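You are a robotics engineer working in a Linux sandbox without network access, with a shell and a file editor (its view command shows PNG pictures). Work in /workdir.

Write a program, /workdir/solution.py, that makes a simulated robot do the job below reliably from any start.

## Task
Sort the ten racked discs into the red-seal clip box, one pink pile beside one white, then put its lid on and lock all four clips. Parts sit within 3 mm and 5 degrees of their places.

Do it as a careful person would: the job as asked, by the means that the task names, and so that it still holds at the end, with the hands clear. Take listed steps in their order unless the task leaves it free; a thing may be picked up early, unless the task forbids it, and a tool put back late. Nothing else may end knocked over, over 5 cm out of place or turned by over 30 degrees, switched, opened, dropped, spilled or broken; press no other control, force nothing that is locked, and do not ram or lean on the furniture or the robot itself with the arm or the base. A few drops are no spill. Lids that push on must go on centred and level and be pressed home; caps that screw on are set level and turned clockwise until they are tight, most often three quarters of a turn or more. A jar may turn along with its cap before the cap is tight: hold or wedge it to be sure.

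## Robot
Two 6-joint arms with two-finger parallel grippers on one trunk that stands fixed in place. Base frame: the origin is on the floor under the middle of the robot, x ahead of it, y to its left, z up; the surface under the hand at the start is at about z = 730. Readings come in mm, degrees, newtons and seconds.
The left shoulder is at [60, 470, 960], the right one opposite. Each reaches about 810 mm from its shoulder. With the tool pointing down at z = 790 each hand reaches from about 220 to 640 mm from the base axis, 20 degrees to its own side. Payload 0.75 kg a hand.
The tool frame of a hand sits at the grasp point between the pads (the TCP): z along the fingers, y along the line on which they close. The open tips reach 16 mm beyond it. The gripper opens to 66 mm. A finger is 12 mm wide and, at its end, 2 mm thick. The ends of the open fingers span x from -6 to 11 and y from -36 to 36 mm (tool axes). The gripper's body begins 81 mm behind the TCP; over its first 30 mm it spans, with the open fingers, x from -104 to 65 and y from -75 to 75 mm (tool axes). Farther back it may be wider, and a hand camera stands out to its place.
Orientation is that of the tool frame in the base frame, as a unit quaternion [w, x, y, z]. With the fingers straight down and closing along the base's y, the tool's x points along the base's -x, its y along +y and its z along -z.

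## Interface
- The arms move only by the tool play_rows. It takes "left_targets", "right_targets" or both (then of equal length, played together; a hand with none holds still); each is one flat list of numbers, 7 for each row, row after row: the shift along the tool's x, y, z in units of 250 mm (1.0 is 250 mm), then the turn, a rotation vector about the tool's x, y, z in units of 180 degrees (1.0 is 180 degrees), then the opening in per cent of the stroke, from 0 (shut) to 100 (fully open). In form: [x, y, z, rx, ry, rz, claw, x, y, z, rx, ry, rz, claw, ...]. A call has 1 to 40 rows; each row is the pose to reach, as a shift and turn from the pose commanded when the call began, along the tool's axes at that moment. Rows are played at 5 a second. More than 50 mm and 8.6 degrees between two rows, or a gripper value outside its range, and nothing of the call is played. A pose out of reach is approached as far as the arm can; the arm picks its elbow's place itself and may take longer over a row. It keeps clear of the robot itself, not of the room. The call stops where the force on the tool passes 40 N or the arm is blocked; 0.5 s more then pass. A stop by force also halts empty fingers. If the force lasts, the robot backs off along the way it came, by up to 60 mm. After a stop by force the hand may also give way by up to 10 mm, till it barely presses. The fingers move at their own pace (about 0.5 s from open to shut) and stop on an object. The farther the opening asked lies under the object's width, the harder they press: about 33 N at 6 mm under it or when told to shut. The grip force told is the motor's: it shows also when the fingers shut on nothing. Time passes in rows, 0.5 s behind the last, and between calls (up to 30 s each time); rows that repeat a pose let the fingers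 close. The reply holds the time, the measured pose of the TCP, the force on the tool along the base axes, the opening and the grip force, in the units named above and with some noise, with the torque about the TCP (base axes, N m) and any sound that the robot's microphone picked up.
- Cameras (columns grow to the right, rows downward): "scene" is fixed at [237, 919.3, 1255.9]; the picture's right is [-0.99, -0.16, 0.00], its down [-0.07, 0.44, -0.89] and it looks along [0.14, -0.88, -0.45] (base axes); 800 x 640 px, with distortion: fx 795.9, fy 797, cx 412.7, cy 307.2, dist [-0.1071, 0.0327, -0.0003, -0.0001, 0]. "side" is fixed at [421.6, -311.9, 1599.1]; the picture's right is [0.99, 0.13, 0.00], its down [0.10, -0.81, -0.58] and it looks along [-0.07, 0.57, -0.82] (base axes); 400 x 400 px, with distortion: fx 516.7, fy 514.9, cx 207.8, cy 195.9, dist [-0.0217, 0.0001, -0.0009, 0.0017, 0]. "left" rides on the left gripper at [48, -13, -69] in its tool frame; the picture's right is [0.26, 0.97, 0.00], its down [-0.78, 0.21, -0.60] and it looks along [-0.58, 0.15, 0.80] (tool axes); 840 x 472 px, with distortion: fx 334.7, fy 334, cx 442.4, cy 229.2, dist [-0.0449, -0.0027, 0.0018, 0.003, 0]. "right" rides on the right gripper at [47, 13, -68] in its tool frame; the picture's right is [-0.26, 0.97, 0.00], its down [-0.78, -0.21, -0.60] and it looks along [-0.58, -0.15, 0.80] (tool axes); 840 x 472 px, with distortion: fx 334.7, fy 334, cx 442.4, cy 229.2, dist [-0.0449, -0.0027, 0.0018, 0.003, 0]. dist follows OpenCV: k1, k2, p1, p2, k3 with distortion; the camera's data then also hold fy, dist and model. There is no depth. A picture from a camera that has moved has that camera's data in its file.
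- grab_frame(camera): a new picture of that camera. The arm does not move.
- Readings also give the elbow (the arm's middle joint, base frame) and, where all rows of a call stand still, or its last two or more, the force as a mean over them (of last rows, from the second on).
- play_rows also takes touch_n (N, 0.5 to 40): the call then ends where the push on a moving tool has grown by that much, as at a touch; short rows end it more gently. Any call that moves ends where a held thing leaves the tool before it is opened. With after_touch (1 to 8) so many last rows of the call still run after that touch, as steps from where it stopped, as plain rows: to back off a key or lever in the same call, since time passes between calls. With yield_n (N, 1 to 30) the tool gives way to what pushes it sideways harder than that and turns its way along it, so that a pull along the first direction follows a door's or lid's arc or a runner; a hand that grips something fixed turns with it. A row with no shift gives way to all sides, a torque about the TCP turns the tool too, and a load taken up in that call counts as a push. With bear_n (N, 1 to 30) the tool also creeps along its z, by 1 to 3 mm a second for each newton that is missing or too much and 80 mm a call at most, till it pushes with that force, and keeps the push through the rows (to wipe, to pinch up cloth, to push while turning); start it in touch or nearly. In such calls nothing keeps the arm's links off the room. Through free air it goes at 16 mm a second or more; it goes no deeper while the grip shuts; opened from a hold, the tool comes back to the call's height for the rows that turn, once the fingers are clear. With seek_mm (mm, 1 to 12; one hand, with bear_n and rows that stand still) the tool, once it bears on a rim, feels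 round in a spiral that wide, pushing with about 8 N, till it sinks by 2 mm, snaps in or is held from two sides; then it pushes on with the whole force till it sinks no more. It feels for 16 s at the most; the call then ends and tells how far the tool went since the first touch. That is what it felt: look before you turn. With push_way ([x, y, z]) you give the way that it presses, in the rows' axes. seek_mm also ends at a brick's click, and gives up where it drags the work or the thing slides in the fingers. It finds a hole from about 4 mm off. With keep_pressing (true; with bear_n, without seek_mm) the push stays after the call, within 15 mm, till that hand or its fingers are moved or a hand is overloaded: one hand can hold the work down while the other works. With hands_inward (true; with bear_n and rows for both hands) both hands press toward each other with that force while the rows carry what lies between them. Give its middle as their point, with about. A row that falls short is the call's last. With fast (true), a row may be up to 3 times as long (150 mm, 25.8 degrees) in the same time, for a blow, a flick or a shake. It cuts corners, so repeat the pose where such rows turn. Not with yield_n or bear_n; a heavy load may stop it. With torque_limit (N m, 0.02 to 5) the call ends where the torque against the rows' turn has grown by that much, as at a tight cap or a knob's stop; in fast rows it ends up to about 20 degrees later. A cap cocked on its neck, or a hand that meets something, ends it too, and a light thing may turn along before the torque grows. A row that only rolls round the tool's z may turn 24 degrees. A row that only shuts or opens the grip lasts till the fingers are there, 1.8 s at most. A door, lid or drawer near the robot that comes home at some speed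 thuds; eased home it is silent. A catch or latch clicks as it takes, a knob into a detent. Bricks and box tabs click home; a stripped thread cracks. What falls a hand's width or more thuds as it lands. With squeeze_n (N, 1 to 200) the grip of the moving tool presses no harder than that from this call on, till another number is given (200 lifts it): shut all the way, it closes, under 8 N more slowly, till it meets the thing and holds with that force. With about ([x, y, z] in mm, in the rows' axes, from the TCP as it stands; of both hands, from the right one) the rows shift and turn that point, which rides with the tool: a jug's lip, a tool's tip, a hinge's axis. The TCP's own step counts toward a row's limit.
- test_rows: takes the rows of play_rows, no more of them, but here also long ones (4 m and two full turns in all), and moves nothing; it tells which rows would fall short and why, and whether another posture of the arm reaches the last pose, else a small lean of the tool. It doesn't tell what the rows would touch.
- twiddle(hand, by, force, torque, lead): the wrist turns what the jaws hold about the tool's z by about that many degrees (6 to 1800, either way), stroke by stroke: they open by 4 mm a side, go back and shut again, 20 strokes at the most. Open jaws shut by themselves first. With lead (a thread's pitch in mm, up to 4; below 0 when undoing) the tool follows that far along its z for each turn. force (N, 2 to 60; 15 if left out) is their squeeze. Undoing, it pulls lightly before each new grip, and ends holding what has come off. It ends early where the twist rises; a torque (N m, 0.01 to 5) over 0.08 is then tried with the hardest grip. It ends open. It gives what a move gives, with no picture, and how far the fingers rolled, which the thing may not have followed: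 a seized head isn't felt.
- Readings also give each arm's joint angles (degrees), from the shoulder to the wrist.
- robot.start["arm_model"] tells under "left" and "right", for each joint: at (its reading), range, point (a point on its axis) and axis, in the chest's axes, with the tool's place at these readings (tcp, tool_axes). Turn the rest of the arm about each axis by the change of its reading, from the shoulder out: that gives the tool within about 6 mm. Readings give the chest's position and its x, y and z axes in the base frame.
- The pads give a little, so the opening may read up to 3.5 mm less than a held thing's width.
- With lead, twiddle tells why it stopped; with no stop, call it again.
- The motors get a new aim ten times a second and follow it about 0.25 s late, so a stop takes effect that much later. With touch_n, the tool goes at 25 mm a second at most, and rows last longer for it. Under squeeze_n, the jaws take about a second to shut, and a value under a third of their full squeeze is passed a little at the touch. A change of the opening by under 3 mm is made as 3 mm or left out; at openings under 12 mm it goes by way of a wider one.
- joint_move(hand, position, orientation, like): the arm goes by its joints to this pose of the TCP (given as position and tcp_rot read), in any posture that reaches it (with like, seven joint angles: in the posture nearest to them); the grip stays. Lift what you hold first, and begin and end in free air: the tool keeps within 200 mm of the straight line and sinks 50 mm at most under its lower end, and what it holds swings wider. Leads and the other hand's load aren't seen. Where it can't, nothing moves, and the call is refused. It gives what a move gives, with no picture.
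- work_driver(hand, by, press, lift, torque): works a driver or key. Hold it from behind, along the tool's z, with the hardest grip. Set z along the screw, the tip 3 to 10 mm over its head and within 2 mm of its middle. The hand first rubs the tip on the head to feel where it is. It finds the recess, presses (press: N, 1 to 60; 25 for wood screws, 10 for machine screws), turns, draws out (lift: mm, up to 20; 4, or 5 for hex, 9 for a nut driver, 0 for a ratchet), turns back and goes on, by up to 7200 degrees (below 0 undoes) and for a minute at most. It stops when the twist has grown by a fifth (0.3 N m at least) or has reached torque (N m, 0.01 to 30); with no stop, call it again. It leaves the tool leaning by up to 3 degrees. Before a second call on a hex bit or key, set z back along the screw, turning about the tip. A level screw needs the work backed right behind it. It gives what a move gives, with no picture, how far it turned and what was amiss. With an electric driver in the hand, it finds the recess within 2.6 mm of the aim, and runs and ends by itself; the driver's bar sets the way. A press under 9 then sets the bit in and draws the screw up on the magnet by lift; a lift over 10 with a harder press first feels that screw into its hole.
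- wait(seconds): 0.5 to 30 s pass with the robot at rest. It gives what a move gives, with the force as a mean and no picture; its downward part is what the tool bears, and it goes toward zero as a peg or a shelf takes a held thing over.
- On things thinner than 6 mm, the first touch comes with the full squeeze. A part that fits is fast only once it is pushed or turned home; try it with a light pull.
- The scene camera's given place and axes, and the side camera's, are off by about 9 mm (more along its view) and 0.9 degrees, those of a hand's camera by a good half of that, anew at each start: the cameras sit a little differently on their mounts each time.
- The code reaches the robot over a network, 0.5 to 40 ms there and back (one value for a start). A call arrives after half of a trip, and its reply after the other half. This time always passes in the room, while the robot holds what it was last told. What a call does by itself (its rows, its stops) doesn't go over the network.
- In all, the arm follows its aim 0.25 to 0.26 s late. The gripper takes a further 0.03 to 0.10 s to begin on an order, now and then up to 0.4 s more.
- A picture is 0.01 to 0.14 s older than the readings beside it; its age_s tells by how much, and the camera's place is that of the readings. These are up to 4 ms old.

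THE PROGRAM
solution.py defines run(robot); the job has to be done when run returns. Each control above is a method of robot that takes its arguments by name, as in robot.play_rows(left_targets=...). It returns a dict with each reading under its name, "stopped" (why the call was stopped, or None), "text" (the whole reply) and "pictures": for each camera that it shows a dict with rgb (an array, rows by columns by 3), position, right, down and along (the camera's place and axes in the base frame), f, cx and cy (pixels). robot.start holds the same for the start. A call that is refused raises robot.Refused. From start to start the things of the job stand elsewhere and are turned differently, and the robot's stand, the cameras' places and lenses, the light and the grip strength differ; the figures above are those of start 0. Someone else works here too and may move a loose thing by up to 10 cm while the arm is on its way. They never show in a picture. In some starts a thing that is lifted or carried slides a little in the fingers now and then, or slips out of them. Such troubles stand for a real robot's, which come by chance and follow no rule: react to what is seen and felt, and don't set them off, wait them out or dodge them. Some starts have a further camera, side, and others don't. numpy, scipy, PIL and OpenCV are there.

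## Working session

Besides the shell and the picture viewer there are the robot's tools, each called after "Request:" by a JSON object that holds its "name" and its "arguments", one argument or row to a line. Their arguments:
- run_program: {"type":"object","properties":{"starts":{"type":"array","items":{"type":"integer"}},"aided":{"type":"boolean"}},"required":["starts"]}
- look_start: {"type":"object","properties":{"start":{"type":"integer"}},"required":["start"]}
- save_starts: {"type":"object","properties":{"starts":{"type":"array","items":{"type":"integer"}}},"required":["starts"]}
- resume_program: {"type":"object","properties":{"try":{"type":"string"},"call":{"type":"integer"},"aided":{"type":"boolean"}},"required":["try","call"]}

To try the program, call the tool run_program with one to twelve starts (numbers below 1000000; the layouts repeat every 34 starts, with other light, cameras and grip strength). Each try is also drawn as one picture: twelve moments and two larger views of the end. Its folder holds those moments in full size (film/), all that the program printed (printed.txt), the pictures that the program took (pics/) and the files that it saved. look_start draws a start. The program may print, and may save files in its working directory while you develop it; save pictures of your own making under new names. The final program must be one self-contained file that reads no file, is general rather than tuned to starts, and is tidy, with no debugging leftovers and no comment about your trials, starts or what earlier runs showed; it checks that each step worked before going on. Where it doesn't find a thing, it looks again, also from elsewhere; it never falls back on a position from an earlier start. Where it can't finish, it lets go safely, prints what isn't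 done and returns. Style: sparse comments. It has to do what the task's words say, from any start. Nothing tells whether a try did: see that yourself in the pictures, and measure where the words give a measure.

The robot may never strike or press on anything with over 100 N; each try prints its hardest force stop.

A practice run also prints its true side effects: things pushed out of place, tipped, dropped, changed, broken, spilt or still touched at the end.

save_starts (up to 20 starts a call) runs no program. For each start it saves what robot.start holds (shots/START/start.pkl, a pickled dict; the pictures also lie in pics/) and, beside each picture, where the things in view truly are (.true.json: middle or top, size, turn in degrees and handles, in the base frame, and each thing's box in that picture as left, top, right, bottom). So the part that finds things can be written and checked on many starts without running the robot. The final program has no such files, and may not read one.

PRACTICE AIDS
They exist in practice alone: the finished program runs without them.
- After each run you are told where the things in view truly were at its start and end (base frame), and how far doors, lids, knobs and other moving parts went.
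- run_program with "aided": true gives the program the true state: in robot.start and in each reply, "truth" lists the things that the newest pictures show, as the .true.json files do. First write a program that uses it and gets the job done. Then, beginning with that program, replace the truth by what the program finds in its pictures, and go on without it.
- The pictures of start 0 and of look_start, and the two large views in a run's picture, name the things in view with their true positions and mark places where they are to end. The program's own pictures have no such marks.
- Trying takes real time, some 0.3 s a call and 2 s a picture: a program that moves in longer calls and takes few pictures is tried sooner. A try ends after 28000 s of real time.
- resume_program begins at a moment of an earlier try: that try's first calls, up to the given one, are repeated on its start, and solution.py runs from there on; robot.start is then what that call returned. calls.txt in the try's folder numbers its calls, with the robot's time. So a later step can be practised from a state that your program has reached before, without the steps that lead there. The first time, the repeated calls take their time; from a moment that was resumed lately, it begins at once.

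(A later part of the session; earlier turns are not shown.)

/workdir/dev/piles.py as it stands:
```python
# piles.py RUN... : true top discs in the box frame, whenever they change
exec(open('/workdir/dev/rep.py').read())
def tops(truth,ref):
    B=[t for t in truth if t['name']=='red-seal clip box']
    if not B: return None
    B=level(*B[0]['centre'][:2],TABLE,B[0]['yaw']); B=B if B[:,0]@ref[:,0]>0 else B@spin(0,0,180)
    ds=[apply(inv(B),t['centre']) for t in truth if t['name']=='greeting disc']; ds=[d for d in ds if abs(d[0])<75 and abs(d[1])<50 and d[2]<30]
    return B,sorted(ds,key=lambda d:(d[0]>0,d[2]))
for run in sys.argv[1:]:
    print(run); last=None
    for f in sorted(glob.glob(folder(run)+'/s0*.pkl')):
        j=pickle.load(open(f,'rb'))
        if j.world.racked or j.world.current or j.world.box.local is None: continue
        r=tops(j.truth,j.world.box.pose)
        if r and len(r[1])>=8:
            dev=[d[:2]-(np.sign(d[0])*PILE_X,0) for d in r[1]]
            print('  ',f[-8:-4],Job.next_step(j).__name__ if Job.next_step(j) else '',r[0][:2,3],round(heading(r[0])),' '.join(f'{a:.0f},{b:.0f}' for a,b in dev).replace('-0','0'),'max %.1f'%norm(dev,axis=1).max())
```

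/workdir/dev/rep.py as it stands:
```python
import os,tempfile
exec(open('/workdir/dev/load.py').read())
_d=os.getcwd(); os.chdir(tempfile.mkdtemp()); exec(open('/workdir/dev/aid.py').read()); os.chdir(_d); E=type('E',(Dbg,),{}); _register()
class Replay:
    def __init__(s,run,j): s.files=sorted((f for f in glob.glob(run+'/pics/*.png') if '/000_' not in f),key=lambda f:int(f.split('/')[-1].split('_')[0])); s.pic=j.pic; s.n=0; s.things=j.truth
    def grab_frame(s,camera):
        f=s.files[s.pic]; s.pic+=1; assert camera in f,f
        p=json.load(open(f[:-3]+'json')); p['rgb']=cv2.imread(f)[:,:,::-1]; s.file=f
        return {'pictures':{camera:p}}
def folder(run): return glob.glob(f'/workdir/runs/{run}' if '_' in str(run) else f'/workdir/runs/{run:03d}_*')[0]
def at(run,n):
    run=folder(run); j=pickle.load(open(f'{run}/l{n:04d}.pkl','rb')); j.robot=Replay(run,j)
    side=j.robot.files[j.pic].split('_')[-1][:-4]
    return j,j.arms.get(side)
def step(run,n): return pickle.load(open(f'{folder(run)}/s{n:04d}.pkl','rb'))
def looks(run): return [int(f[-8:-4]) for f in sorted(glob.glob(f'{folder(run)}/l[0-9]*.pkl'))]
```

```bash
cd /workdir; python3 dev/sumr.py 058; python3 dev/lay.py 058; cat dev/aid.py | head -150
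```

```text
058_start70 steps 38 #624 inspect t=934 misfit ['1.1', '1.1', '0.7'] heard ['snap', 'click', 'click', 'click', 'click']
     #588 lock_clip TROUBLE a clip did not click
     #607 lock_clip TROUBLE a clip did not click
     pick_l:1.4 lay_li(0mm 0d):1.4 lock_c(2mm 1d):0.8 lock_c(3mm 0d):1.7 lock_c(2mm 0d):2.7 lock_c(2mm 0d):2.7 inspec(2mm 0d):1.7 lock_c(0mm 0d):1.7 lock_c(3mm 0d):2.7 inspec(2mm 1d):3.1
       -1,0 0,0 0,1 0,1 0,0 0,0 0,0 1,1 1,1 1,1
       0,1 -1,0 0,2 0,1 1,1 0,1 0,1 0,2 0,3 0,2
058_start72 steps 25 #362 pick_disc t=544 misfit [] heard []
     #206 pick_disc TROUBLE the rack is not where it was
     #230 pick_disc TROUBLE the rack is not where it was
     #255 pick_disc TROUBLE the rack is not where it was
     #280 pick_disc TROUBLE the rack is not where it was
     #319 pick_disc TROUBLE the fingers came up empty
     #338 pick_disc TROUBLE the rack is not where it was
     #362 pick_disc TROUBLE the rack is not where it was
058_start78 steps 31 #500 pick_lid t=718 misfit [] heard []
     #304 lay_disc TROUBLE the aim has shifted
     #313 lay_disc TROUBLE the box was lost from sight
     #377 pick_lid TROUBLE the fingers missed the lid's ridge
     #392 pick_lid TROUBLE the lid is not where it was
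     #403 survey TROUBLE not everything was found on the table
     #444 survey TROUBLE not everything was found on the table
     #500 pick_lid TROUBLE the lid is not where it was
     pick_l:10.3 pick_l(0mm 0d):10.3 survey(1mm 0d):11.3 survey(0mm 0d):11.3 survey(0mm 0d):11.3 pick_l(0mm 0d):11.3
       1,0 1,0 1,4 0,3 -6,6 -6,5 -5,4 -10,0 -9,0 1,2
       0,0 0,0 0,4 0,3 -6,6 -7,4 -6,4 -11,0 -10,0 1,2
058_start83 steps 32 #538 inspect t=702 misfit ['5.3', '5.3', '5.8', '5.8', '3.9', '0.9', '0.9', '0.7'] heard ['snap', 'click', 'click', 'click', 'click']
     #389 lay_lid TROUBLE the lid is not seated
     pick_l:2.1 lay_li(0mm 0d):2.1 pick_l(3mm 1d):1.6 lay_li(2mm 1d):2.0 lock_c(9mm 0d):2.0 lock_c(4mm 0d):1.0 lock_c(4mm 0d):2.0 lock_c(4mm 1d):2.4 inspec(3mm 0d):1.6
       -1,0 0,0 0,1 0,1 1,-2 1,-1 1,0 1,-1 1,0 1,0
       0,0 0,0 0,1 0,1 1,-1 1,0 1,0 1,-1 1,1 1,1
058_start87 steps 31 #475 inspect t=649 misfit ['0.7', '0.7', '0.4'] heard ['snap', 'click', 'click', 'click', 'click']
     pick_l:2.5 lay_li(0mm 0d):2.5 lock_c(4mm 1d):3.3 lock_c(3mm 1d):3.9 lock_c(2mm 1d):2.8 lock_c(4mm 1d):2.9 lock_c(14mm 0d):2.9 inspec(3mm 0d):2.9
       -1,1 -1,-1 -1,-2 -1,0 0,0 0,-2 0,1 0,-1 1,1 0,1
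       0,0 0,-1 0,-2 0,0 0,-1 0,-3 1,0 1,-2 1,1 0,0
058_start91 steps 30 #473 inspect t=649 misfit ['1.5'] heard ['snap', 'click', 'click', 'click', 'click']
     pick_l:2.0 lay_li(0mm 0d):2.0 lock_c(4mm 180d):2.9 lock_c(3mm 1d):2.3 lock_c(4mm 0d):2.9 lock_c(1mm 0d):2.3 inspec(4mm 0d):2.3
       0,1 0,1 -1,-2 0,1 1,2 1,1 1,2 1,0 1,2 1,0
       0,-2 0,-2 0,-2 -1,0 0,-2 -1,0 0,-1 0,-2 1,1 0,-2
54 rms est 0.72 true at release 1.22 rest 1.20  rest-release 1.62 moved>1.5: 7
78 l p 2 0 24 180 3.0 -1.3 -2.1 -0.2 -0.2 1.9 176.9
78 l p 3 0 24 180 1.7 0.1 -1.1 -0.1 0.8 2.7 176.9
78 l w 3 0 16 0 4.9 0.4 -2.8 -0.1 0.8 4.0 -2.6
78 l p 5 0 24 180 11.4 0.3 -0.2 -2.3 -3.1 2.6 177.1
78 l p 6 0 24 180 2.7 -0.3 -0.1 1.9 0.7 3.0 177.1
87 l w 2 0 24 0 2.8 -0.4 -0.3 2.4 0.7 1.1 -6.9
87 r w 3 0 24 180 2.2 1.8 2.6 1.3 -0.2 2.1 -6.6
87 r w 4 0 24 180 3.6 1.1 1.7 0.3 -0.1 2.1 -6.5
91 l p 3 0 24 0 2.9 -0.3 0.2 2.6 0.5 1.2 73.8
91 l w 3 0 24 180 1.2 0.5 0.4 2.9 0.3 0.3 -105.6
n 1:n11 m-0.3 r0.9 2:n12 m0.3 r1.1 3:n11 m0.3 r1.5 4:n10 m-0.6 r0.9 5:n5 m-0.3 r1.6 6:n5 m1.0 r1.1
way 0:n54 m0.0 r1.2
tilt 0:n2 m-0.8 r1.5 8:n8 m-1.1 r0.9 16:n9 m0.9 r0.8 24:n35 m0.1 r1.3
flip 0:n26 m0.1 r1.3 180:n28 m-0.0 r1.1


import re,pickle,time,sys,types,os,traceback
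np.set_printoptions(precision=1,suppress=True,linewidth=200)
_m=types.ModuleType('sol'); sys.modules['sol']=_m
def _register():
    for _n,_c in list(globals().items()):
        if isinstance(_c,type) and _c.__module__ in(__name__,'sol','builtins') and _n in('Arm','World','Thing','Disc','Job','Dbg','E','View','Trouble'):
            _c.__module__='sol'; setattr(_m,_n,_c)
_log=open('log.txt','w',buffering=1)
def log(*a): print(*a,file=_log)
def truth(rep):
    t=rep.get('truth',[]); return t['things'] if isinstance(t,dict) else t
class Proxy:
    def __init__(s,r,n=0): s._r=r; s.n=n; s.t=0; s.pic=0; s.reply=r.start; s.things=[]; s.known={re.sub(r'[-\d.]+','',l)[:25] for l in r.start['text'].split('\n')}
    def __getattr__(s,k):
        a=getattr(s._r,k)
        if k in('start','Refused'): return a
        def call(*x,**kw):
            s.n+=1; rep=a(*x,**kw); s.reply=rep; s.t=rep.get("time_s",s.t)
            if k=='grab_frame': s.things=truth(rep); s.pic+=1
            extra=[l[:200] for l in rep['text'].split('\n') if 'heard' in l or re.sub(r'[-\d.]+','',l)[:25] not in s.known]
            s.known|={re.sub(r'[-\d.]+','',l)[:25] for l in extra}
            if extra or rep['stopped']: log(f'   #{s.n}',k,rep['stopped'],extra)
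            return rep
        return call
def mark(view,world,name,seen=()):
    im=(255*(np.clip(view.rgb[:,:,::-1],0,255)/255.)**.7).astype(np.uint8).copy()
    for t in world.things:
        if t.local is None or not t.tracked: continue
        uv=view.pixels(apply(t.pose,world.outline(view,t).points))
        for p in uv[view.shows(uv)] if len(uv) else ():
            if abs(p).max()<2000: cv2.circle(im,(int(p[0]*16),int(p[1]*16)),12,(0,255,0) if t in seen else (0,0,255),-1,cv2.LINE_AA,4)
    cv2.imwrite(name+'.jpg',im,[1,88])
def terr(T,t): return np.r_[T[:2,3]-t['centre'][:2],(heading(T)-t['yaw']+90)%180-90]
class Done(Exception): pass
class Dbg(Job):
    def lid_misfit(s):
        m=super().lid_misfit(); log('  misfit',np.round(m,1),untwist(inv(s.world.box.pose)@s.world.lid.pose),[(t['centre'],t['yaw'],t['tilt']) for t in s.robot.things if t['name'].startswith('red-seal')]); return m
    most=7; stop_at=None
    def names(s):
        w=s.world; return {w.racks[0]:'r0',w.racks[1]:'r1',w.box:'box',w.lid:'lid',w.disc:'disc',w.piles['pink']:'P',w.piles['white']:'W',w.wall:'wall'}
    def save(s,name):
        r=s.robot; s.robot=None; v=s.__dict__.pop('view',None); s.pic=r.pic; s.truth=r.things; _register(); pickle.dump(s,open(name+'.pkl','wb')); s.robot=r; s.view=v
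    def look(s,arm,*a,**k):
        s.save(f'l{s.robot.n+1:04d}')
        b=arm.pose; t=time.process_time(); seen=super().look(arm,*a,**k); t=time.process_time()-t; s.report(arm,b,seen,t); return seen
    def report(s,arm,b,seen,t):
        w=s.world; n=s.robot.n; mark(s.view,w,f'v{n:04d}',seen); N=s.names()
        o=f'  #{n} {arm.side[0]} t{t:.1f} o{arm.opening:.1f} corr{arm.pose[:3,3]-b[:3,3]} '+' '.join(f"{'' if x in seen else '!'}{N[x]}:{x.count}/{x.visible}" for x in w.things if x.local is not None and x.tracked and (x.visible>=10 or x in seen))
        for x,nm in((w.box,'red-seal clip box'),(w.lid,'red-seal lid')):
            for tr in s.robot.things:
                if tr['name']==nm and x.local is not None and x in seen: o+=f' E{N[x]}{terr(x.pose,tr)}'
        if isinstance(w.disc.parent,Arm): o+=f' held{untwist(w.disc.local)[:4]}'
        B=s.true_box()
        if isinstance(w.disc.parent,Arm) and B is not None and norm(w.disc.pose[:2,3]-B[:2,3])<100:
            e=(inv(w.box.pose)@w.disc.pose)[:3,3]; ds=[apply(inv(B),t['centre']) for t in s.robot.things if t['name']=='greeting disc']
            if ds: o+=f' inbox{e} err{e-min(ds,key=lambda d:norm(d-e))}'
        if w.disc.parent is w.box and B is not None:
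            e=w.disc.local[:3,3]; ds=[(apply(inv(B),t['centre']),t['tilt']) for t in s.robot.things if t['name']=='greeting disc' and 3<t['tilt']<177 and t['centre'][2]<765]
            o+=f' LEAN{e} slope{np.degrees(np.arccos(abs(w.disc.pose[2,1]))):.0f} finger{apply(inv(w.box.pose)@arm.pose,TIP)[1]:.1f} true'+' '.join(f'{p}T{t}' for p,t in ds)
        if isinstance(w.lid.parent,Arm): o+=f' heldlid{w.lid.local[:3,3]} tilt{np.degrees(w.lid.pose[2,:2])}'
        log(o)
    def next_step(s):
        f=super().next_step()
        if f is None: return None
        if f.__name__==s.stop_at: s.save(f's{s.robot.n:04d}'); log('stop',s.robot.n); raise Done()
        def step():
            r=s.robot; s.save(f's{r.n:04d}')
            w=s.world
            log(f'== #{r.n} {f.__name__} t={r.t:.0f} wall={w.wall.pose[0,3]:.0f},{w.wall.pose[1,3]:.0f},{heading(w.wall.pose):.1f},s{w.wall_score:.0f}',' '.join(f'{d.red/max(d.weight,1):.2f}' for d in w.racked+[w.current]*bool(w.current)))
            try: f()
            except Trouble as e:
                log('TROUBLE',e); s.nt=getattr(s,'nt',0)+1
                if s.nt>=s.most: raise Done()
                raise
            s.after(f.__name__)
        return step
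    def true_box(s):
        B=[t for t in s.robot.things if t['name']=='red-seal clip box']
        if not B or s.world.box.local is None: return None
        B=level(*B[0]['centre'][:2],TABLE,B[0]['yaw'])
        return B@spin(0,0,180) if B[:,0]@s.world.box.pose[:,0]<0 else B
    def plan_lay(s,arm,colour,held):
        b=super().plan_lay(arm,colour,held)
        if s.world.disc.parent is arm: log('  plan',colour,b)
        return b
    def after(s,name):
        w=s.world; B=s.true_box()
        if name=='lay_disc' and B is not None:
            ds=[(apply(inv(B),t['centre']),t['tilt']) for t in s.robot.things if t['name']=='greeting disc']
            log('  true piles',' '.join(f'{p}'+('' if t in(0,180) else f'T{t}') for p,t in sorted(ds,key=lambda d:(d[0][0]>0,d[0][2])) if abs(p[0])<75 and abs(p[1])<50))
        if name=='lay_disc': log('  est piles',[p.local[:2,3] for p in w.piles.values() if p.local is not None])
def revive(robot,path):
    _register(); j=pickle.load(open(path,'rb')); j.robot=Proxy(robot,int(path[-8:-4])); return j
def guarded(f):
    try: f()
    except Done: pass
    except Exception: log(traceback.format_exc()); print(traceback.format_exc()[-900:])
```

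```bash
cd /workdir; sed -n 315,372p dev/src/60_job.py; cat dev/src/50_robot.py
```

```text
            G = disc_grip(seated, *plan)
            options.append((abs(plan[1]) / 15, [G, up(75) @ G, disc_grip(drawn, *plan)], plan))
        return choose(arm, room, options, PICKING, need=3)

    def plan_lay(self, arm, colour, held):
        pile, options = self.world.box.pose @ self.pile_frame(colour), []
        for plan in itertools.product((0, -15, 15, -30, 30), range(0, 41, 8), (0, 180)):
            poses = [disc_release(pile, h, *plan) @ inv(held) for h in (75, 0)] + [letting_down(pile, 16, *plan)]
            options.append((abs(plan[0]) / 3 + abs(plan[1] - 26) / 6, poses, plan))
        return choose(arm, Room(self.world), options, (2, 2, LOWERING), need=2, ample=7)

    def choose_disc(self):
        world, choices, room = self.world, [], Room(self.world)
        lays = {(arm, colour): self.plan_lay(arm, colour, shift(*TIP + (DISC_R - BITE) * Z))
                for arm in self.arms.values() for colour in self.counts}
        for arm, disc in itertools.product(self.arms.values(), world.racked):
            pick, lay = self.plan_pick(arm, room, disc), lays[arm, disc.colour]
            if pick:
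                choices.append((pick[0] + (lay[0] if lay else 30) + 4 * (arm is not self.last), arm, disc, pick[1]))
        return choices and min(choices, key=lambda choice: choice[0])[1:]

    def within_reach(self, rack):
        room = Room(self.world)
        return all(any(self.plan_pick(arm, room, disc) for arm in self.arms.values())
                   for disc in self.world.racked if disc.rack is rack)

    def take_disc(self, arm):
        self.grip(arm, 0, 4)
        centre = (inv(arm.pose) @ self.world.disc.pose)[:3, 3] * (1, 0, 1)
        self.world.place(self.world.disc, shift(*centre), (1.5, 0.4, 1.0, 0.6, 0.01, 0.6), arm)

    def pick_disc(self):
        world, choice = self.world, self.choose_disc()
        if not choice:
            rack = world.racked[0].rack
            return self.slide(rack, lambda: self.within_reach(rack))
        arm, disc, plan = choice
        self.last, world.current = arm, disc
        world.place(world.disc, disc.seat, (1.5, 1, 0.5, 1.5, 0.01, 0.8), disc.rack)

        def goal(height=75):
            tip = apply(disc_grip(world.disc.pose, *plan), TIP) + height * Z
            return pose(disc_grip(disc.drawn(0), *plan)[:3, :3], tip) @ shift(*-TIP)

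        self.arrive(arm, goal, disc.rack, PICKING, [world.disc])
        self.approach(arm, goal, (28, 0), [world.disc, disc.rack])
        self.take_disc(arm)
        world.racked.remove(disc)
        hold = inv(disc.drawn(0)) @ arm.pose
        self.straight(arm, *[disc.drawn(height) @ hold for height in (5, 10, 15, 21, 30)], step=10, rest=0)
        self.straight(arm, up(45) @ arm.pose, step=20, rest=2)
        if world.disc not in self.look(arm) and arm.opening < 0.1:
            world.racked.append(disc)
            world.drop_disc()
            raise Trouble("the fingers came up empty")

    def hand_over(self, giver):
        """Passes the disc to the other hand, in the air between the two."""


# ------------------------------------------------------- moving and looking

class Body:
    """Moves the arms and takes pictures, keeping the world estimate up to date."""

    def __init__(self, robot):
        self.robot = robot
        self.arms = {side: Arm(side, robot.start) for side in SIDES}
        self.world = World(self.arms)
        self.parked = set()
        self.clicks = self.snaps = 0
        self.lost = True

    def take(self, reply):
        self.clicks += reply["text"].count("click")
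        self.snaps += reply["text"].count("snap")
        for arm in self.arms.values():
            before = arm.joints
            arm.read(reply)
            self.world.travelled(arm, arm.joints - before)

    def send(self, arm, commands, openings, pressing=False, **options):
        """Plays joint commands; raises Trouble if the arm was stopped or fell short."""
        self.parked.discard(arm)
        try:
            reply = self.robot.play_rows(**{arm.side + "_targets": arm.rows(commands, openings)}, **options)
        except self.robot.Refused as refusal:
            raise Trouble(f"a move was refused ({refusal})") from None
        self.take(reply)
        arm.command, arm.asked = commands[-1], openings[-1]
        if "left the tool" in (reply["stopped"] or ""):
            self.lose(self.held(arm))
        resting = arm.joints - arm.lags(arm.joints).mean(0)
        length, angle = gap(arm.forward(resting), arm.forward(arm.command))
        if reply["stopped"] or (not pressing and (length > 22 or angle > 7)):
            arm.command, arm.in_step = arm.joints if reply["stopped"] else resting, False
            raise Trouble(f"the {arm.side} arm did not get there ({reply['stopped'] or 'it fell short'})")

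    def push(self, arm, commands, openings, **options):
        """Plays commands that lie beyond what the tool touches."""
        rows = [(q, opening) for a, b, opening in zip([arm.command, *commands], commands, openings)
                for q in dense(arm, [a, b])]
        self.send(arm, *zip(*rows), pressing=True, **options)

    def resync(self, arm):
        """In free air, gives an absolute command, so that later rows start from a known pose."""
        command = arm.joints - arm.lags(arm.joints).mean(0)
        T = arm.forward(command)
        x, y, z, w = Rotation.from_matrix(T[:3, :3]).as_quat().tolist()
        try:
            self.take(self.robot.joint_move(hand=arm.side, position=T[:3, 3].tolist(), orientation=[w, x, y, z]))
        except self.robot.Refused:
            return
        arm.command, arm.in_step = command, True

    def follow(self, arm, path, opening=None, rest=1):
        """Leads an arm along a path of readings."""
        commands = arm.commands(path)
        commands = dense(arm, [arm.command] + commands) + commands[-1:] * rest
        for i in range(0, len(commands), 40):
            part = commands[i:i + 40]
            self.send(arm, part, [arm.asked if opening is None else opening] * len(part))

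    def straight(self, arm, *goals, step=12.0, **options):
        """Moves the tool straight through true poses, step mm a row."""
        path = []
        for start, goal in zip((arm.pose, *goals), goals):
            length, angle = gap(start, goal)
            n = int(max(1, np.ceil(length / step), np.ceil(angle / min(6, step / 2))))
            path += [arm.aim(blend(start, goal, i / n)) for i in range(1, n + 1)]
        if any(abs(b - a).max() > 35 or b[2] < 5 for a, b in zip([arm.joints] + path, path)):
            raise Trouble("a straight move is out of the arm's reach")
        self.follow(arm, path, **options)

    def nudge(self, arm, goal, within=0.6, tries=3):
        """Brings the tool to a true pose nearby, in free air, learning the joints' lag on the way."""
        for _ in range(tries):
            before, wanted = arm.joints, arm.aim(goal)
            if norm(apply(arm.pose, TIP) - apply(goal, TIP)) < within and gap(arm.pose, goal)[1] < min(within, 0.6):
                return
            self.straight(arm, goal, step=6, rest=2)
            miss = np.clip(arm.joints - wanted, -0.6, 0.6) * (abs(wanted - before) > 0.03)
            share = np.where(wanted > before, [[0.8], [0.2]], [[0.2], [0.8]])
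            arm.trim = np.clip(arm.trim + share * miss, -1.2, 1.2)

    def grip(self, arm, opening, rows=3):
        self.send(arm, [arm.command] * rows, [opening] * rows)

    def held(self, arm):
        return next((t for t in (self.world.disc, self.world.lid) if t.parent is arm), None)

    def lose(self, thing):
        """Notes that a thing has slipped out of the fingers."""
        world = self.world
        if thing is world.disc:
            world.drop_disc()
        elif thing is world.lid:
            world.place(thing, level(*thing.pose[:2, 3], thing.height, heading(thing.pose)), 10 * RESTING)
            self.lost = True

    def room(self, arm, skip=()):
        return Room(self.world, skip, self.held(arm))

    def travel(self, arm, goal, opening=None):
        """Takes the tool to a true pose round whatever is in the way, the other arm parked."""
        for other in self.arms.values():
            if other is not arm:
                self.park(other)
        self.go(arm, goal, opening)

    def go(self, arm, goal, opening=None):
        if not arm.in_step:
            self.resync(arm)
        wide = max(arm.opening, opening or 0)
        path = route(arm, self.room(arm), arm.aim(goal), wide)
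        last = path[-1] - path[-2]
        self.follow(arm, path[:-1] + [path[-1] - share * last for share in (0.4, 0.12, 0)], opening, rest=2)

    def park(self, arm):
        if arm not in self.parked:
            self.go(arm, shift(250, arm.shoulder[1], 1080) @ DOWN)
            self.parked.add(arm)

    def picture(self, name):
        view = View(name, self.robot.grab_frame(camera=name)["pictures"][name])
        self.world.predict(view)
        for arm in self.arms.values():
            to_camera = inv(view.pose) @ arm.pose
            for hull, sign in itertools.product(FINGER_HULLS, (1, -1)):
                view.hide(apply(to_camera, (hull + arm.opening / 2 * Y) * (1, sign, 1)))
            if arm.side != name:
                for solid in PALM:
                    view.hide(apply(to_camera, solid.points))
                joints = (arm.shoulder - 100 * Z, arm.shoulder, arm.elbow(arm.joints), apply(arm.pose, -HAND * Z))
                for ends in zip(joints, joints[1:]):
                    view.hide(apply(inv(view.pose), np.vstack([end + grid(*[(-35, 35)] * 3) for end in ends])))
        return view


def dense(arm, commands):
    """Fills in commands so that no row is too long; the first is left out."""
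    out = []
    for a, b in zip(commands, commands[1:]):
        length, angle = gap(arm.forward(a), arm.forward(b))
        n = int(max(1, np.ceil(length / 44), np.ceil(angle / 7.8)))
        out += [b] if n == 1 else dense(arm, [a + (b - a) * i / n for i in range(n + 1)])
    return out
```

```bash
cd /workdir; grep -n -A30 "== #1[89][0-9] pick_disc\|== #20[0-9] pick_disc" runs/058_start72/log.txt | cut -c1-250 | head -60; head -20 runs/058_start72/log.txt | cut -c1-250
```

```text
87:== #206 pick_disc t=251 wall=576,55,-0.4,s18 0.00 0.00 0.00 0.00 0.00
88-  #208 l t0.2 o20.0 corr[-0.6  0.3 -0.4] r0:60/60 !r1:0/43 box:95/118 !disc:3/38 P:44/60 W:41/41 Ebox[-4.9  2.2  0.1]
89-  #210 l t0.4 o20.0 corr[-0.1  0.  -0. ] r0:41/41 !r1:3/50 box:64/85 !disc:13/38 P:37/60 W:44/44 Ebox[-5.   2.3  0.1]
90-  #212 l t0.3 o20.0 corr[-0.2  0.   0.2] r0:49/49 !r1:0/51 !disc:0/25
91-  #214 l t0.3 o20.0 corr[-0.5 -0.2 -0.2] r0:80/80 !r1:2/77 lid:160/160 !disc:0/38 !P:7/17 Elid[-5.5  0.7 -0.6]
92-  #216 l t0.3 o20.0 corr[-0.1 -0.  -0.1] r0:59/59 !r1:20/66 !disc:7/37
93-TROUBLE the rack is not where it was
94-== #217 survey t=276 wall=576,55,-0.4,s18 0.00 0.00 0.00 0.00 0.00
95-  #219 l t0.1 o66.0 corr[0.3 0.1 0. ] r0:103/104 r1:44/70 box:74/74 lid:73/73 P:31/42 Ebox[-5.1  2.1  0.1] Elid[-5.6  1.  -0.5]
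96-  #221 l t0.1 o66.0 corr[ 0.2  0.2 -0.1] r0:70/75 r1:49/65 box:90/90 lid:153/153 P:51/60 W:19/19 Ebox[-5.1  2.1  0.1] Elid[-5.7  1.2 -0.5]
97-  #223 l t0.3 o66.0 corr[0.3 0.3 0. ] r0:59/59 !r1:14/70 box:155/160 lid:146/160 P:52/60 W:52/60 Ebox[-5.2  1.8  0. ] Elid[-5.6  0.9 -0.5]
98-  #225 l t0.3 o66.0 corr[ 0.2 -0.1  0. ] r0:104/104 !r1:26/77 box:73/79 lid:64/65 P:47/60 W:33/44 Ebox[-5.1  1.8  0. ] Elid[-5.6  0.9 -0.5]
99-  #228 r t0.2 o66.0 corr[ 0.7 -0.4 -0.7] r0:52/52 box:109/109 lid:101/102 P:39/60 W:25/25 Ebox[-5.2  1.7  0.1] Elid[-5.7  0.9 -0.5]
100-  #230 r t0.3 o66.0 corr[-0.1 -0.   0.7] r0:80/80 !r1:8/33 box:138/142 lid:144/145 P:37/60 W:57/60 Ebox[-5.5  1.5  0.1] Elid[-5.8  0.6 -0.5]
101-== #230 pick_disc t=296 wall=575,55,-0.4,s18 0.01 0.00 0.00 0.00 0.00
102-  #233 l t0.2 o20.0 corr[ 0.  -0.1 -0. ] r0:58/58 !r1:1/45 box:98/117 !disc:2/38 P:44/60 W:41/41 Ebox[-5.6  1.6  0.1]
103-  #235 l t0.3 o20.0 corr[-0.3  0.2 -0.2] r0:39/39 !r1:5/56 box:77/112 !disc:16/33 P:45/60 W:41/41 Ebox[-5.7  1.7  0.1]
104-  #237 l t0.3 o20.0 corr[ 0.1 -0.   0.1] r0:49/49 !r1:3/54 !disc:3/23
105-  #239 l t0.3 o20.0 corr[-0.1  0.1 -0.1] r0:79/81 !r1:3/78 lid:158/158 !disc:0/38 !P:4/17 Elid[-5.9  0.6 -0.5]
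106-  #241 l t0.3 o20.0 corr[ 0.  -0.  -0.2] r0:32/32 !r1:2/52 box:47/68 !lid:15/18 !disc:0/21 !P:21/60 W:40/40 Ebox[-5.6  1.7  0.1]
107-TROUBLE the rack is not where it was
108-== #242 survey t=326 wall=575,55,-0.4,s18 0.01 0.00 0.00 0.00 0.00
109-  #244 l t0.1 o66.0 corr[ 0.1 -0.   0.1] r0:104/104 r1:44/70 box:74/74 lid:75/75 P:31/44 Ebox[-5.6  1.7  0. ] Elid[-5.7  0.8 -0.5]
110-  #246 l t0.3 o66.0 corr[0.3 0.3 0.1] r0:87/87 !r1:24/69 box:104/104 lid:158/160 P:37/60 W:21/23 Ebox[-5.7  1.7  0.1] Elid[-5.6  0.7 -0.5]
111-  #248 l t0.3 o66.0 corr[-0.1  0.2  0. ] r0:60/60 !r1:14/70 box:155/160 lid:143/160 P:47/60 W:44/60 Ebox[-5.8  1.7  0. ] Elid[-5.6  0.6 -0.5]
112-  #250 l t0.3 o66.0 corr[ 0.1 -0.2  0.1] r0:103/104 !r1:28/82 box:70/76 lid:60/63 P:46/60 W:35/42 Ebox[-5.7  1.7  0. ] Elid[-5.6  0.6 -0.5]
113-  #253 r t0.2 o66.0 corr[-0.9  0.3 -0.6] r0:59/61 box:87/93 lid:115/115 P:47/60 W:17/25 Ebox[-5.6  1.6  0. ] Elid[-5.7  0.5 -0.5]
114-  #255 r t0.3 o66.0 corr[ 0.4 -0.1  0.6] r0:79/79 !r1:9/33 box:139/142 lid:139/139 P:41/60 W:55/60 Ebox[-5.7  1.6  0.1] Elid[-5.7  0.5 -0.5]
115-== #255 pick_disc t=348 wall=575,55,-0.4,s18 0.01 0.00 0.00 0.00 0.00
116-  #258 l t0.4 o20.0 corr[ 0.  -0.1 -0. ] r0:37/37 !r1:2/54 box:71/92 lid:44/50 !disc:1/38 P:36/60 W:20/20 Ebox[-5.7  1.6  0.1] Elid[-5.6  0.6 -0.5]
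117-  #260 l t0.4 o20.0 corr[-0.1  0.  -0.1] r0:40/40 !r1:4/50 box:59/78 !disc:8/16 P:38/60 W:45/45 Ebox[-5.8  1.6  0.1]
== #0 calibrate t=0 wall=530,0,0.0,s0 0.00 0.00 0.00 0.00 0.00 0.00 0.00 0.00 0.00 0.00
   #2 play_rows None ['left_mean force: [8.07, -5.65, 3.25]', 'right_mean force: [2.37, 2.58, 1.92]', "left joints allow a turn about the tool's z of: [220.0, -120.0]"]
   #4 grab_frame None ['taken']
== #8 calibrate t=8 wall=530,0,0.0,s0 0.00 0.00 0.00 0.00 0.00 0.00 0.00 0.00 0.00 0.00
   #10 play_rows None ["right joints allow a turn about the tool's z of: [120.0, -220.0]"]
== #16 survey t=17 wall=530,0,0.0,s0 0.00 0.00 0.00 0.00 0.00 0.00 0.00 0.00 0.00 0.00
  #19 l t2.3 o66.0 corr[ 6.6  6.9 -2.5] r0:72/74 lid:78/78 Elid[-13.5  -4.1  -2.7]
  #21 l t1.1 o66.0 corr[ 1.2 -0.4 -1.1] r0:60/64 r1:52/67 box:92/92 lid:155/155 Ebox[5.4 5.7 0.9] Elid[4.2 6.5 0.4]
  #23 l t0.3 o66.0 corr[ 1.2  2.1 -0.1] r0:39/39 !r1:25/63 box:160/160 lid:157/160 Ebox[6.7 8.1 1.2] Elid[5.5 9.9 0.7]
  #25 l t0.3 o66.0 corr[ 0.   0.5 -0. ] r0:68/69 !r1:25/75 box:102/102 lid:71/71 Ebox[7.2 8.8 1.2] Elid[ 5.7 10.7  0.8]
  #28 r t0.2 o66.0 corr[-4.  -2.2  0.2] r0:32/32 box:97/97 lid:98/98 Ebox[-4.3  1.4 -0.3] Elid[-5.  -1.2 -0.7]
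  #30 r t0.3 o66.0 corr[ 2.7 -0.1  0.6] r0:51/51 !r1:5/30 box:146/146 lid:147/147 Ebox[-2.4  1.8 -0. ] Elid[-3.  -0.  -0.5]
== #30 pick_disc t=42 wall=578,55,-0.3,s18 0.03 0.23 0.21 0.10 0.20 0.00 0.00 0.00 0.00 0.00
  #33 l t0.1 o19.8 corr[ 0.7 -0.2  1.1] r0:41/41 box:33/34 lid:80/80 disc:32/38 Ebox[-2.9  2.   0. ] Elid[-3.5  0.3 -0.5]
  #35 l t0.1 o19.8 corr[-0.1  0.5  0.3] r0:28/29 box:40/41 lid:75/75 disc:37/38 Ebox[-3.4  2.2  0. ] Elid[-3.9  0.6 -0.6]
  #37 l t0.1 o19.8 corr[-0.8  1.   0.5] r0:24/25 box:27/28 lid:42/42 disc:37/38 Ebox[-4.1  2.8  0.1] Elid[-4.7  1.2 -0.6]
  #43 l t0.1 o0.2 corr[ 0.   0.  -0.1] r0:38/38 disc:33/33 held[ 2.6 -0.  40.3  0.1]
== #43 lay_disc t=61 wall=576,56,-0.3,s18 0.00 0.21 0.05 0.21 0.00 0.00 0.00 0.00 0.00 0.20
  plan pink (np.float64(2.597169769032422), (0, 24, 0))
  #45 l t0.1 o0.2 corr[-0.3  0.5 -2.8] box:52/54 lid:100/100 disc:31/32 Ebox[-4.2  3.   0. ] Elid[-4.7  1.2 -0.6] held[ 2.5 -0.  40.3  0.2] inbox[ 43.   -1.  108.7] err[-0.8 -1.2 -0.3]
```

```bash
cd /workdir; cat dev/src/30_world.py
```

```text
# ------------------------------------------------------------------- world

RESTING = np.array([1, 1, 0.01, 0.01, 0.01, 0.6])
SLIDING = {"disc": np.array([1.2, 0.2, 6, 0.3, 0, 0.3]), "lid": np.array([4, 4, 4, 4, 4, 3])}
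FACE = np.vstack([circle(r, n) for r, n in ((8, 5), (16, 10), (23, 14), (29, 18))])


class Thing:
    """Something whose pose is tracked, relative to the base, to a tool or to another thing."""

    def __init__(self, kind):
        self.kind = kind
        self.parent = self.local = None
        self.height = TABLE + (LID_ON_BLOCK if kind == "lid" else 0)
        self.share, self.count, self.visible = 0.0, 0, 0
        self.tracked = True
        self.slid = np.zeros(3)

    @property
    def pose(self):
        return self.local if self.parent is None else self.parent.pose @ self.local


class Disc:
    """One of the ten discs, with the colour seen on it so far."""

    def __init__(self, rack, slot):
        self.rack, self.slot, self.seat = rack, slot, shift(0, slot, DISC_IN_RACK)
        self.red = self.weight = 0.0

    def drawn(self, height):
        """Its pose when drawn this far out of the slot, rolled toward the rack's middle so that it cannot jam."""
        roll = np.sign(self.slot) * min(0.7 + 0.4 * height, 9)
        return self.rack.pose @ shift(0, self.slot, RACK[2]) @ spin(roll, 0, 0) @ up(DISC_IN_RACK - RACK[2] + height)

    @property
    def colour(self):
        return "pink" if self.red > 0.1 * self.weight else "white"


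class World:
    """A Kalman filter over the arms' errors, the cameras and the things."""

    def __init__(self, arms):
        self.arms = arms
        self.racks = [Thing("rack"), Thing("rack")]
        self.box, self.lid = Thing("box"), Thing("lid")
        self.disc = Thing("disc")
        self.piles = {"pink": Thing("disc"), "white": Thing("disc")}
        self.wall = Thing("wall")
        self.wall.local, self.wall.tracked, self.wall_score = shift(530, 0, TABLE), False, 0
        self.loose = [*self.racks, self.box, self.lid]
        self.things = [*self.loose, self.disc, *self.piles.values(), self.wall]
        self.cameras = {side: Thing("camera") for side in SIDES}
        self.racked = [Disc(rack, slot) for rack in self.racks for slot in SLOTS]
        self.current = None
        self.block_pose = None
        self.block, first = {}, 0
        for key in [*arms.values(), *self.cameras.values(), *self.things]:
            self.block[key] = slice(first, first + (len(ARM_DOUBT) if isinstance(key, Arm) else 6))
            first = self.block[key].stop
        self.cover = np.zeros((first, first))
        for side, arm in arms.items():
            self.doubt(arm, ARM_DOUBT)
            self.place(self.cameras[side], arm.given_mount, np.zeros(6), arm)

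    def doubt(self, key, sigma):
        self.cover[self.block[key], self.block[key]] += np.diag(np.square(sigma))

    def place(self, thing, local, sigma=np.zeros(6), parent=None):
        thing.local, thing.parent = local, parent
        self.cover[self.block[thing]] = self.cover[:, self.block[thing]] = 0
        self.doubt(thing, sigma)

    def travelled(self, arm, angles):
        """The part of a joint's error that varies with posture is forgotten as the joint turns."""
        keep = np.exp(-abs(angles) / 25)
        fade = np.ones(len(self.cover))
        fade[self.block[arm]][15:] = keep
        self.cover *= np.outer(fade, fade)
        self.doubt(arm, np.r_[np.zeros(15), REST_DOUBT * np.sqrt(1 - keep ** 2)])
        arm.error[15:] *= keep

    def frame(self, key, state, known):
        """The pose of a tool or thing at this state, and its change with the state."""
        if key not in known:
            block, slope = self.block[key], np.zeros((6, len(state)))
            if isinstance(key, Arm):
                T, slope[:, block] = key.locate(state[block])
            else:
                T, slope[:, block] = key.local @ twist(state[block]), np.eye(6)
                if key.parent is not None:
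                    above, moves = self.frame(key.parent, state, known)
                    T, slope = above @ T, slope + adjoint(T) @ moves
            known[key] = T, slope
        return known[key]

    def predict(self, view):
        view.pose = self.cameras[view.name].pose

    def standing(self):
        """The discs outside the box whose places are known, with their poses."""
        found = [(d, d.rack.pose @ d.seat) for d in self.racked
                 if d.rack.local is not None and d is not self.current]
        return found + [(self.current, self.disc.pose)] if self.current else found

    def drop_disc(self):
        self.current = self.disc.parent = self.disc.local = None

    def hidden(self, eye, P, thing=None):
        hidden = np.zeros(len(P), bool)
        for _, T in self.standing():
            hidden |= behind_disc(T, eye, P)
        if isinstance(self.lid.parent, Arm) and thing is not self.lid:
            hidden |= behind_lid(self.lid.pose, eye, P)
        return hidden

    def outline(self, view, thing):
        T, eye = thing.pose, view.pose[:3, 3]
        edges = OUTLINES[thing.kind](apply(inv(T), eye))
        P = apply(T, edges.points)
        hidden = self.hidden(eye, P, thing)
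        if thing.parent in self.racks:
            hidden |= P[:, 2] < TABLE + RACK[2] + 3
        return edges.only(~hidden)

    def fit(self, view, things, guess=True):
        """Fits the state to a picture, and notes for each thing how well it agrees."""
        outlines = {thing: self.outline(view, thing) for thing in things}
        outlines = {thing: edges for thing, edges in outlines.items() if len(edges.points)}
        for thing in things:
            thing.share, thing.count, thing.visible = 0.0, 0, 0

        # Each outline may also be a little off in this picture alone.
        n = len(self.cover)
        slack = [0.15 + 0.001 * norm(thing.pose[:3, 3] - view.pose[:3, 3]) for thing in outlines]
        prior = block_diag(self.cover, np.diag(np.square(np.outer(slack, (1, 1, 2, 0.7, 0.7, 0.5)).ravel())))

        def matches(state, reach):
            known, pairs = {}, []
            camera, slope = self.frame(self.cameras[view.name], state, known)
            for i, (thing, edges) in enumerate(outlines.items()):
                own = slice(n + 6 * i, n + 6 * i + 6)
                T, moves = self.frame(thing, state, known)
                match = Match(view, edges, inv(camera) @ T @ twist(state[own]), reach)
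                J = match.by_camera @ slope + match.by_thing @ moves
                J[:, own] = match.by_thing
                pairs.append((match, J))
            return pairs

        zero = np.zeros(len(prior))
        if not outlines:
            return zero, self.cover
        state, spread = gamble(matches, prior, zero) if guess else (zero, 9)
        tries = [settle(matches, prior, state, spread)]
        for _ in range(3 if spread > 10 else 0):
            if agreement(tries[-1][2])[0] > 0.85:
                break
            again = gamble(matches, prior, tries[-1][0] * RNG.integers(2))[0]
            tries.append(settle(matches, prior, again, spread))
        state, cover, pairs = max(tries, key=lambda t: agreement(t[2])[1])
        for thing, (match, _) in zip(outlines, pairs):
            thing.count, thing.visible = int(match.good.sum()), int(match.visible.sum())
            thing.share = thing.count / max(thing.visible, 1)
            # A thing that has slid along one of its sides still fits that side.
            for side in () if thing.kind == "disc" else (match.lengthwise, ~match.lengthwise):
                if (match.visible & side).sum() >= 10:
                    thing.share = min(thing.share, 1.4 * match.good[match.visible & side].mean())
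        return state[:n], cover[:n, :n]

    def update(self, view, things=None):
        """Takes in a picture. Things that do not lie on its edges are left out; returns the others."""
        things = [t for t in things or self.things if t.local is not None and t.tracked]
        for thing in things:
            if thing.parent is None:
                self.doubt(thing, 0.12 * RESTING)
        while things:
            state, cover = self.fit(view, things)
            bad = [t for t in things if t.share < 0.55 and t.count]
            if not bad:
                self.accept(state, cover)
                break
            things.remove(min(bad, key=lambda t: t.share))
        self.predict(view)
        seen = [t for t in things if t.count >= (10 if t.kind == "disc" else 16)]
        self.read_colours(view, seen)
        return seen

    def accept(self, state, cover):
        self.cover = (cover + cover.T) / 2
        for key, block in self.block.items():
            if isinstance(key, Arm):
                key.error += state[block]
            elif key.local is not None:
                key.local = key.local @ twist(state[block])

    def read_colours(self, view, seen):
        eye, red = view.pose[:3, 3], view.channels["red"]
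        grey = np.median(red[::4, ::4])
        for disc, T in self.standing():
            if (self.disc if disc is self.current else disc.rack) not in seen:
                continue
            P = apply(T, FACE)
            uv = view.pixels(P)
            keep = view.shows(uv) & ~self.hidden(eye, P) & (P[:, 2] > TABLE + RACK[2] + 6)
            distance = norm(eye - T[:3, 3])
            width = 2 * DISC_R * view.focal[0] * abs((eye - T[:3, 3]) @ T[:3, 1]) / distance ** 2
            if keep.sum() >= 6 and width > 9:
                weight = keep.mean() * min(width, 40)
                disc.red += weight * np.clip(np.median(sample(red, uv[keep])) - grey, -0.05, 0.25)
                disc.weight += weight

    def follow_slide(self, view, thing):
        """Seeks a held thing that may have slid in the fingers. Returns whether it was found."""
        before = self.cover.copy()
        self.doubt(thing, SLIDING[thing.kind])
        state, cover = self.fit(view, [thing])
        found = thing.share > 0.78 and thing.count >= 15
        self.cover = before
        if found:
            self.accept(state, cover)
        return found

    def find(self, view, thing, near=None, height=None):
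        """Looks for a thing all over the table, or near a pose. Returns whether it was found."""
        before, best = (thing.local, self.cover.copy(), thing.count, thing.visible), None
        for T in candidates(view, thing.kind, height or thing.height, near):
            if near is not None and T[:, 0] @ near[:, 0] < 0:
                T = T @ spin(0, 0, 180)
            if any(overlap(thing.kind, T, t) for t in self.loose if t is not thing):
                continue
            self.place(thing, T, (60, 60, 0.3, 0.1, 0.1, 20))
            state, cover = self.fit(view, [thing], guess=False)
            enough = thing.share > 0.7 and thing.count >= (52 if thing.kind == "rack" else 66)
            if enough and (best is None or thing.count * thing.share > best[0]):
                best = (thing.count * thing.share, T, state, cover, thing.count, thing.visible)
        if best is None:
            thing.local, self.cover, thing.count, thing.visible = before
            return False
        _, thing.local, state, cover, thing.count, thing.visible = best
        thing.height = height or thing.height
        self.accept(state, cover)
        self.predict(view)
        return True

    def find_wall(self, view):
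        """Takes the wall's place from this picture if it shows there better than in any before."""
        score, T = table_edge(view, self.lid.pose)
        if score > max(self.wall_score, 4):
            # The wall shares the errors of the lid, beside which it was seen.
            wall, lid, A = self.block[self.wall], self.block[self.lid], adjoint(inv(self.lid.pose) @ T)
            self.cover[wall] = A @ self.cover[lid]
            self.cover[:, wall] = self.cover[:, lid] @ A.T
            self.wall.local, self.wall_score = T, score


def overlap(kind, T, other):
    """Whether a thing at T would lie well inside another."""
    if other.local is None or other.parent is not None or not other.tracked:
        return False
    size = {"rack": RACK[:2], "box": BOX[:2], "lid": LID}
    inner = grid((-0.7, -0.35, 0, 0.35, 0.7), (-0.7, 0, 0.7), (0,)) * (*size[kind], 1)
    return bool((abs(apply(inv(other.pose) @ T, inner)[:, :2]) < size[other.kind] - 5).all(1).any())


def candidates(view, kind, height, near=None, count=6):
    """The poses at which a thing's rectangle best fits the picture as laid out on the table."""
    cell = 2.0
    middle, half = ((430, 110), 235) if near is None else (near[:2, 3], 125)
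    axis = (np.arange(2 * half + 1) - half) * cell
    gx, gy = np.meshgrid(axis, axis)
    channel, heights, size = {"rack": ("wood", (0, RACK[2]), RACK[:2]), "box": ("light", (57.5,), (77, 49.5)),
                              "lid": ("red", (0,), (76.6, 49.3))}[kind]
    layers = []
    for z in heights:
        uv = view.pixels(np.stack([gx + middle[0], gy + middle[1], 0 * gx + height + z], -1))
        layer = cv2.GaussianBlur(sample(view.channels[channel], uv), (0, 0), 0.7)
        layers.append(np.where(view.shows(uv), layer / view.floor[channel], np.nan).astype(np.float32))
    peaks = []
    for yaw in range(0, 180, 3):
        R = about("z", yaw)[:2, :2]
        warp = np.c_[R, half - R @ (half, half)]
        maps = [cv2.warpAffine(m, warp, m.shape, flags=cv2.INTER_LINEAR | cv2.WARP_INVERSE_MAP,
                               borderValue=np.nan) for m in layers]
        eye = R.T @ (view.pose[:2, 3] - middle)
        score = 0
        for k, sign in itertools.product((0, 1), (1, -1)):
            if kind == "rack":
                low, high = (np.roll(m, 2 * sign, 1 - k) - np.roll(m, -2 * sign, 1 - k) for m in maps)
                edge = np.where((eye[k] - (gx, gy)[k]) * sign > 0, low, high) / 6
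            else:
                edge = (maps[0] - np.maximum(np.roll(maps[0], 3, 1 - k), np.roll(maps[0], -3, 1 - k))) / 2
            edge = np.nan_to_num(np.clip(edge, -0.3, 1))
            length = int(2 * (size[1 - k] - 8) / cell) | 1
            line = cv2.blur(edge, (1, length) if k == 0 else (length, 1))
            line = cv2.dilate(line, np.ones((1, 3) if k == 0 else (3, 1)))
            score = score + np.roll(line, -sign * round(size[k] / cell), 1 - k)
        for _ in range(3):
            row, col = np.unravel_index(score.argmax(), score.shape)
            peaks.append((score[row, col], *(R @ (axis[col], axis[row]) + middle), yaw))
            score[max(row - 12, 0):row + 13, max(col - 12, 0):col + 13] = -9
    kept = []
    for _, x, y, yaw in sorted(peaks, reverse=True):
        again = any(np.hypot(x - a, y - b) < 20 and abs((yaw - c + 90) % 180 - 90) < 20 for a, b, c in kept)
        if 180 < x < 720 and not again and len(kept) < count:
            kept.append((x, y, yaw))
    return [level(x, y, height, yaw) for x, y, yaw in kept]


def table_edge(view, lid):
    """How clearly the grey table meets the lighter, warmer wall behind the lid, and the frame of that edge."""
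    xs, found = np.arange(42, 240, 2.0), []
    P = grid(xs, np.arange(-380, 381, 8.0), (0,))
    for yaw in np.arange(-3, 3.1, 0.5):
        T = level(*lid[:2, 3], TABLE, yaw)
        uv = view.pixels(apply(T, P)).reshape(len(xs), -1, 2)
        clear = view.shows(uv) & ~behind_lid(lid, view.pose[:3, 3], apply(T, P)).reshape(len(xs), -1)
        tint = sample(view.channels["light"], uv) + 5 * sample(view.channels["wood"], uv)
        score = (np.clip(tint[4:] - tint[:-4], -0.4, 0.4) * clear[4:] * clear[:-4]).sum(1)
        score = np.convolve(score, np.ones(3) / 3, "same")
        found.append((score.max(), T @ shift(xs[2 + score.argmax()], 0, 0)))
    return max(found, key=lambda edge: edge[0])


def flap_haze(view, lid, k, wall):
    """How much lighter than the table it is where flap k would stand out; None if the picture cannot tell."""
    F = lid @ spin(0, 0, 90 * k) @ shift(HINGE[k % 2], 0, 1)
    eye = apply(inv(F), view.pose[:3, 3])
    P = grid((7, 10, 13, 26, 29, 32), np.linspace(-0.7, 0.7, 11) * FLAP_HALF[k % 2], (0,))
    rays = apply(F, P) - view.pose[:3, 3]
    behind = (view.pose[0, 3] + rays[:, 0] / rays[:, 2] * (TABLE - view.pose[2, 3])).reshape(6, 11)
    uv = view.pixels(apply(F, P)).reshape(6, 11, 2)
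    light, wood = (sample(view.channels[name], uv) for name in ("light", "wood"))
    usable = (view.shows(uv) & (behind > TABLE_EDGE) & (behind < wall[0, 3] - 15)).all(0)
    usable &= (np.ptp(wood, axis=0) < 0.1) & (np.ptp(light[3:], axis=0) < 0.15)
    if eye[0] > 0.15 * eye[2] or usable.sum() < 5:
        return None
    return np.median((light[:3].min(0) - light[3:].mean(0))[usable])
```

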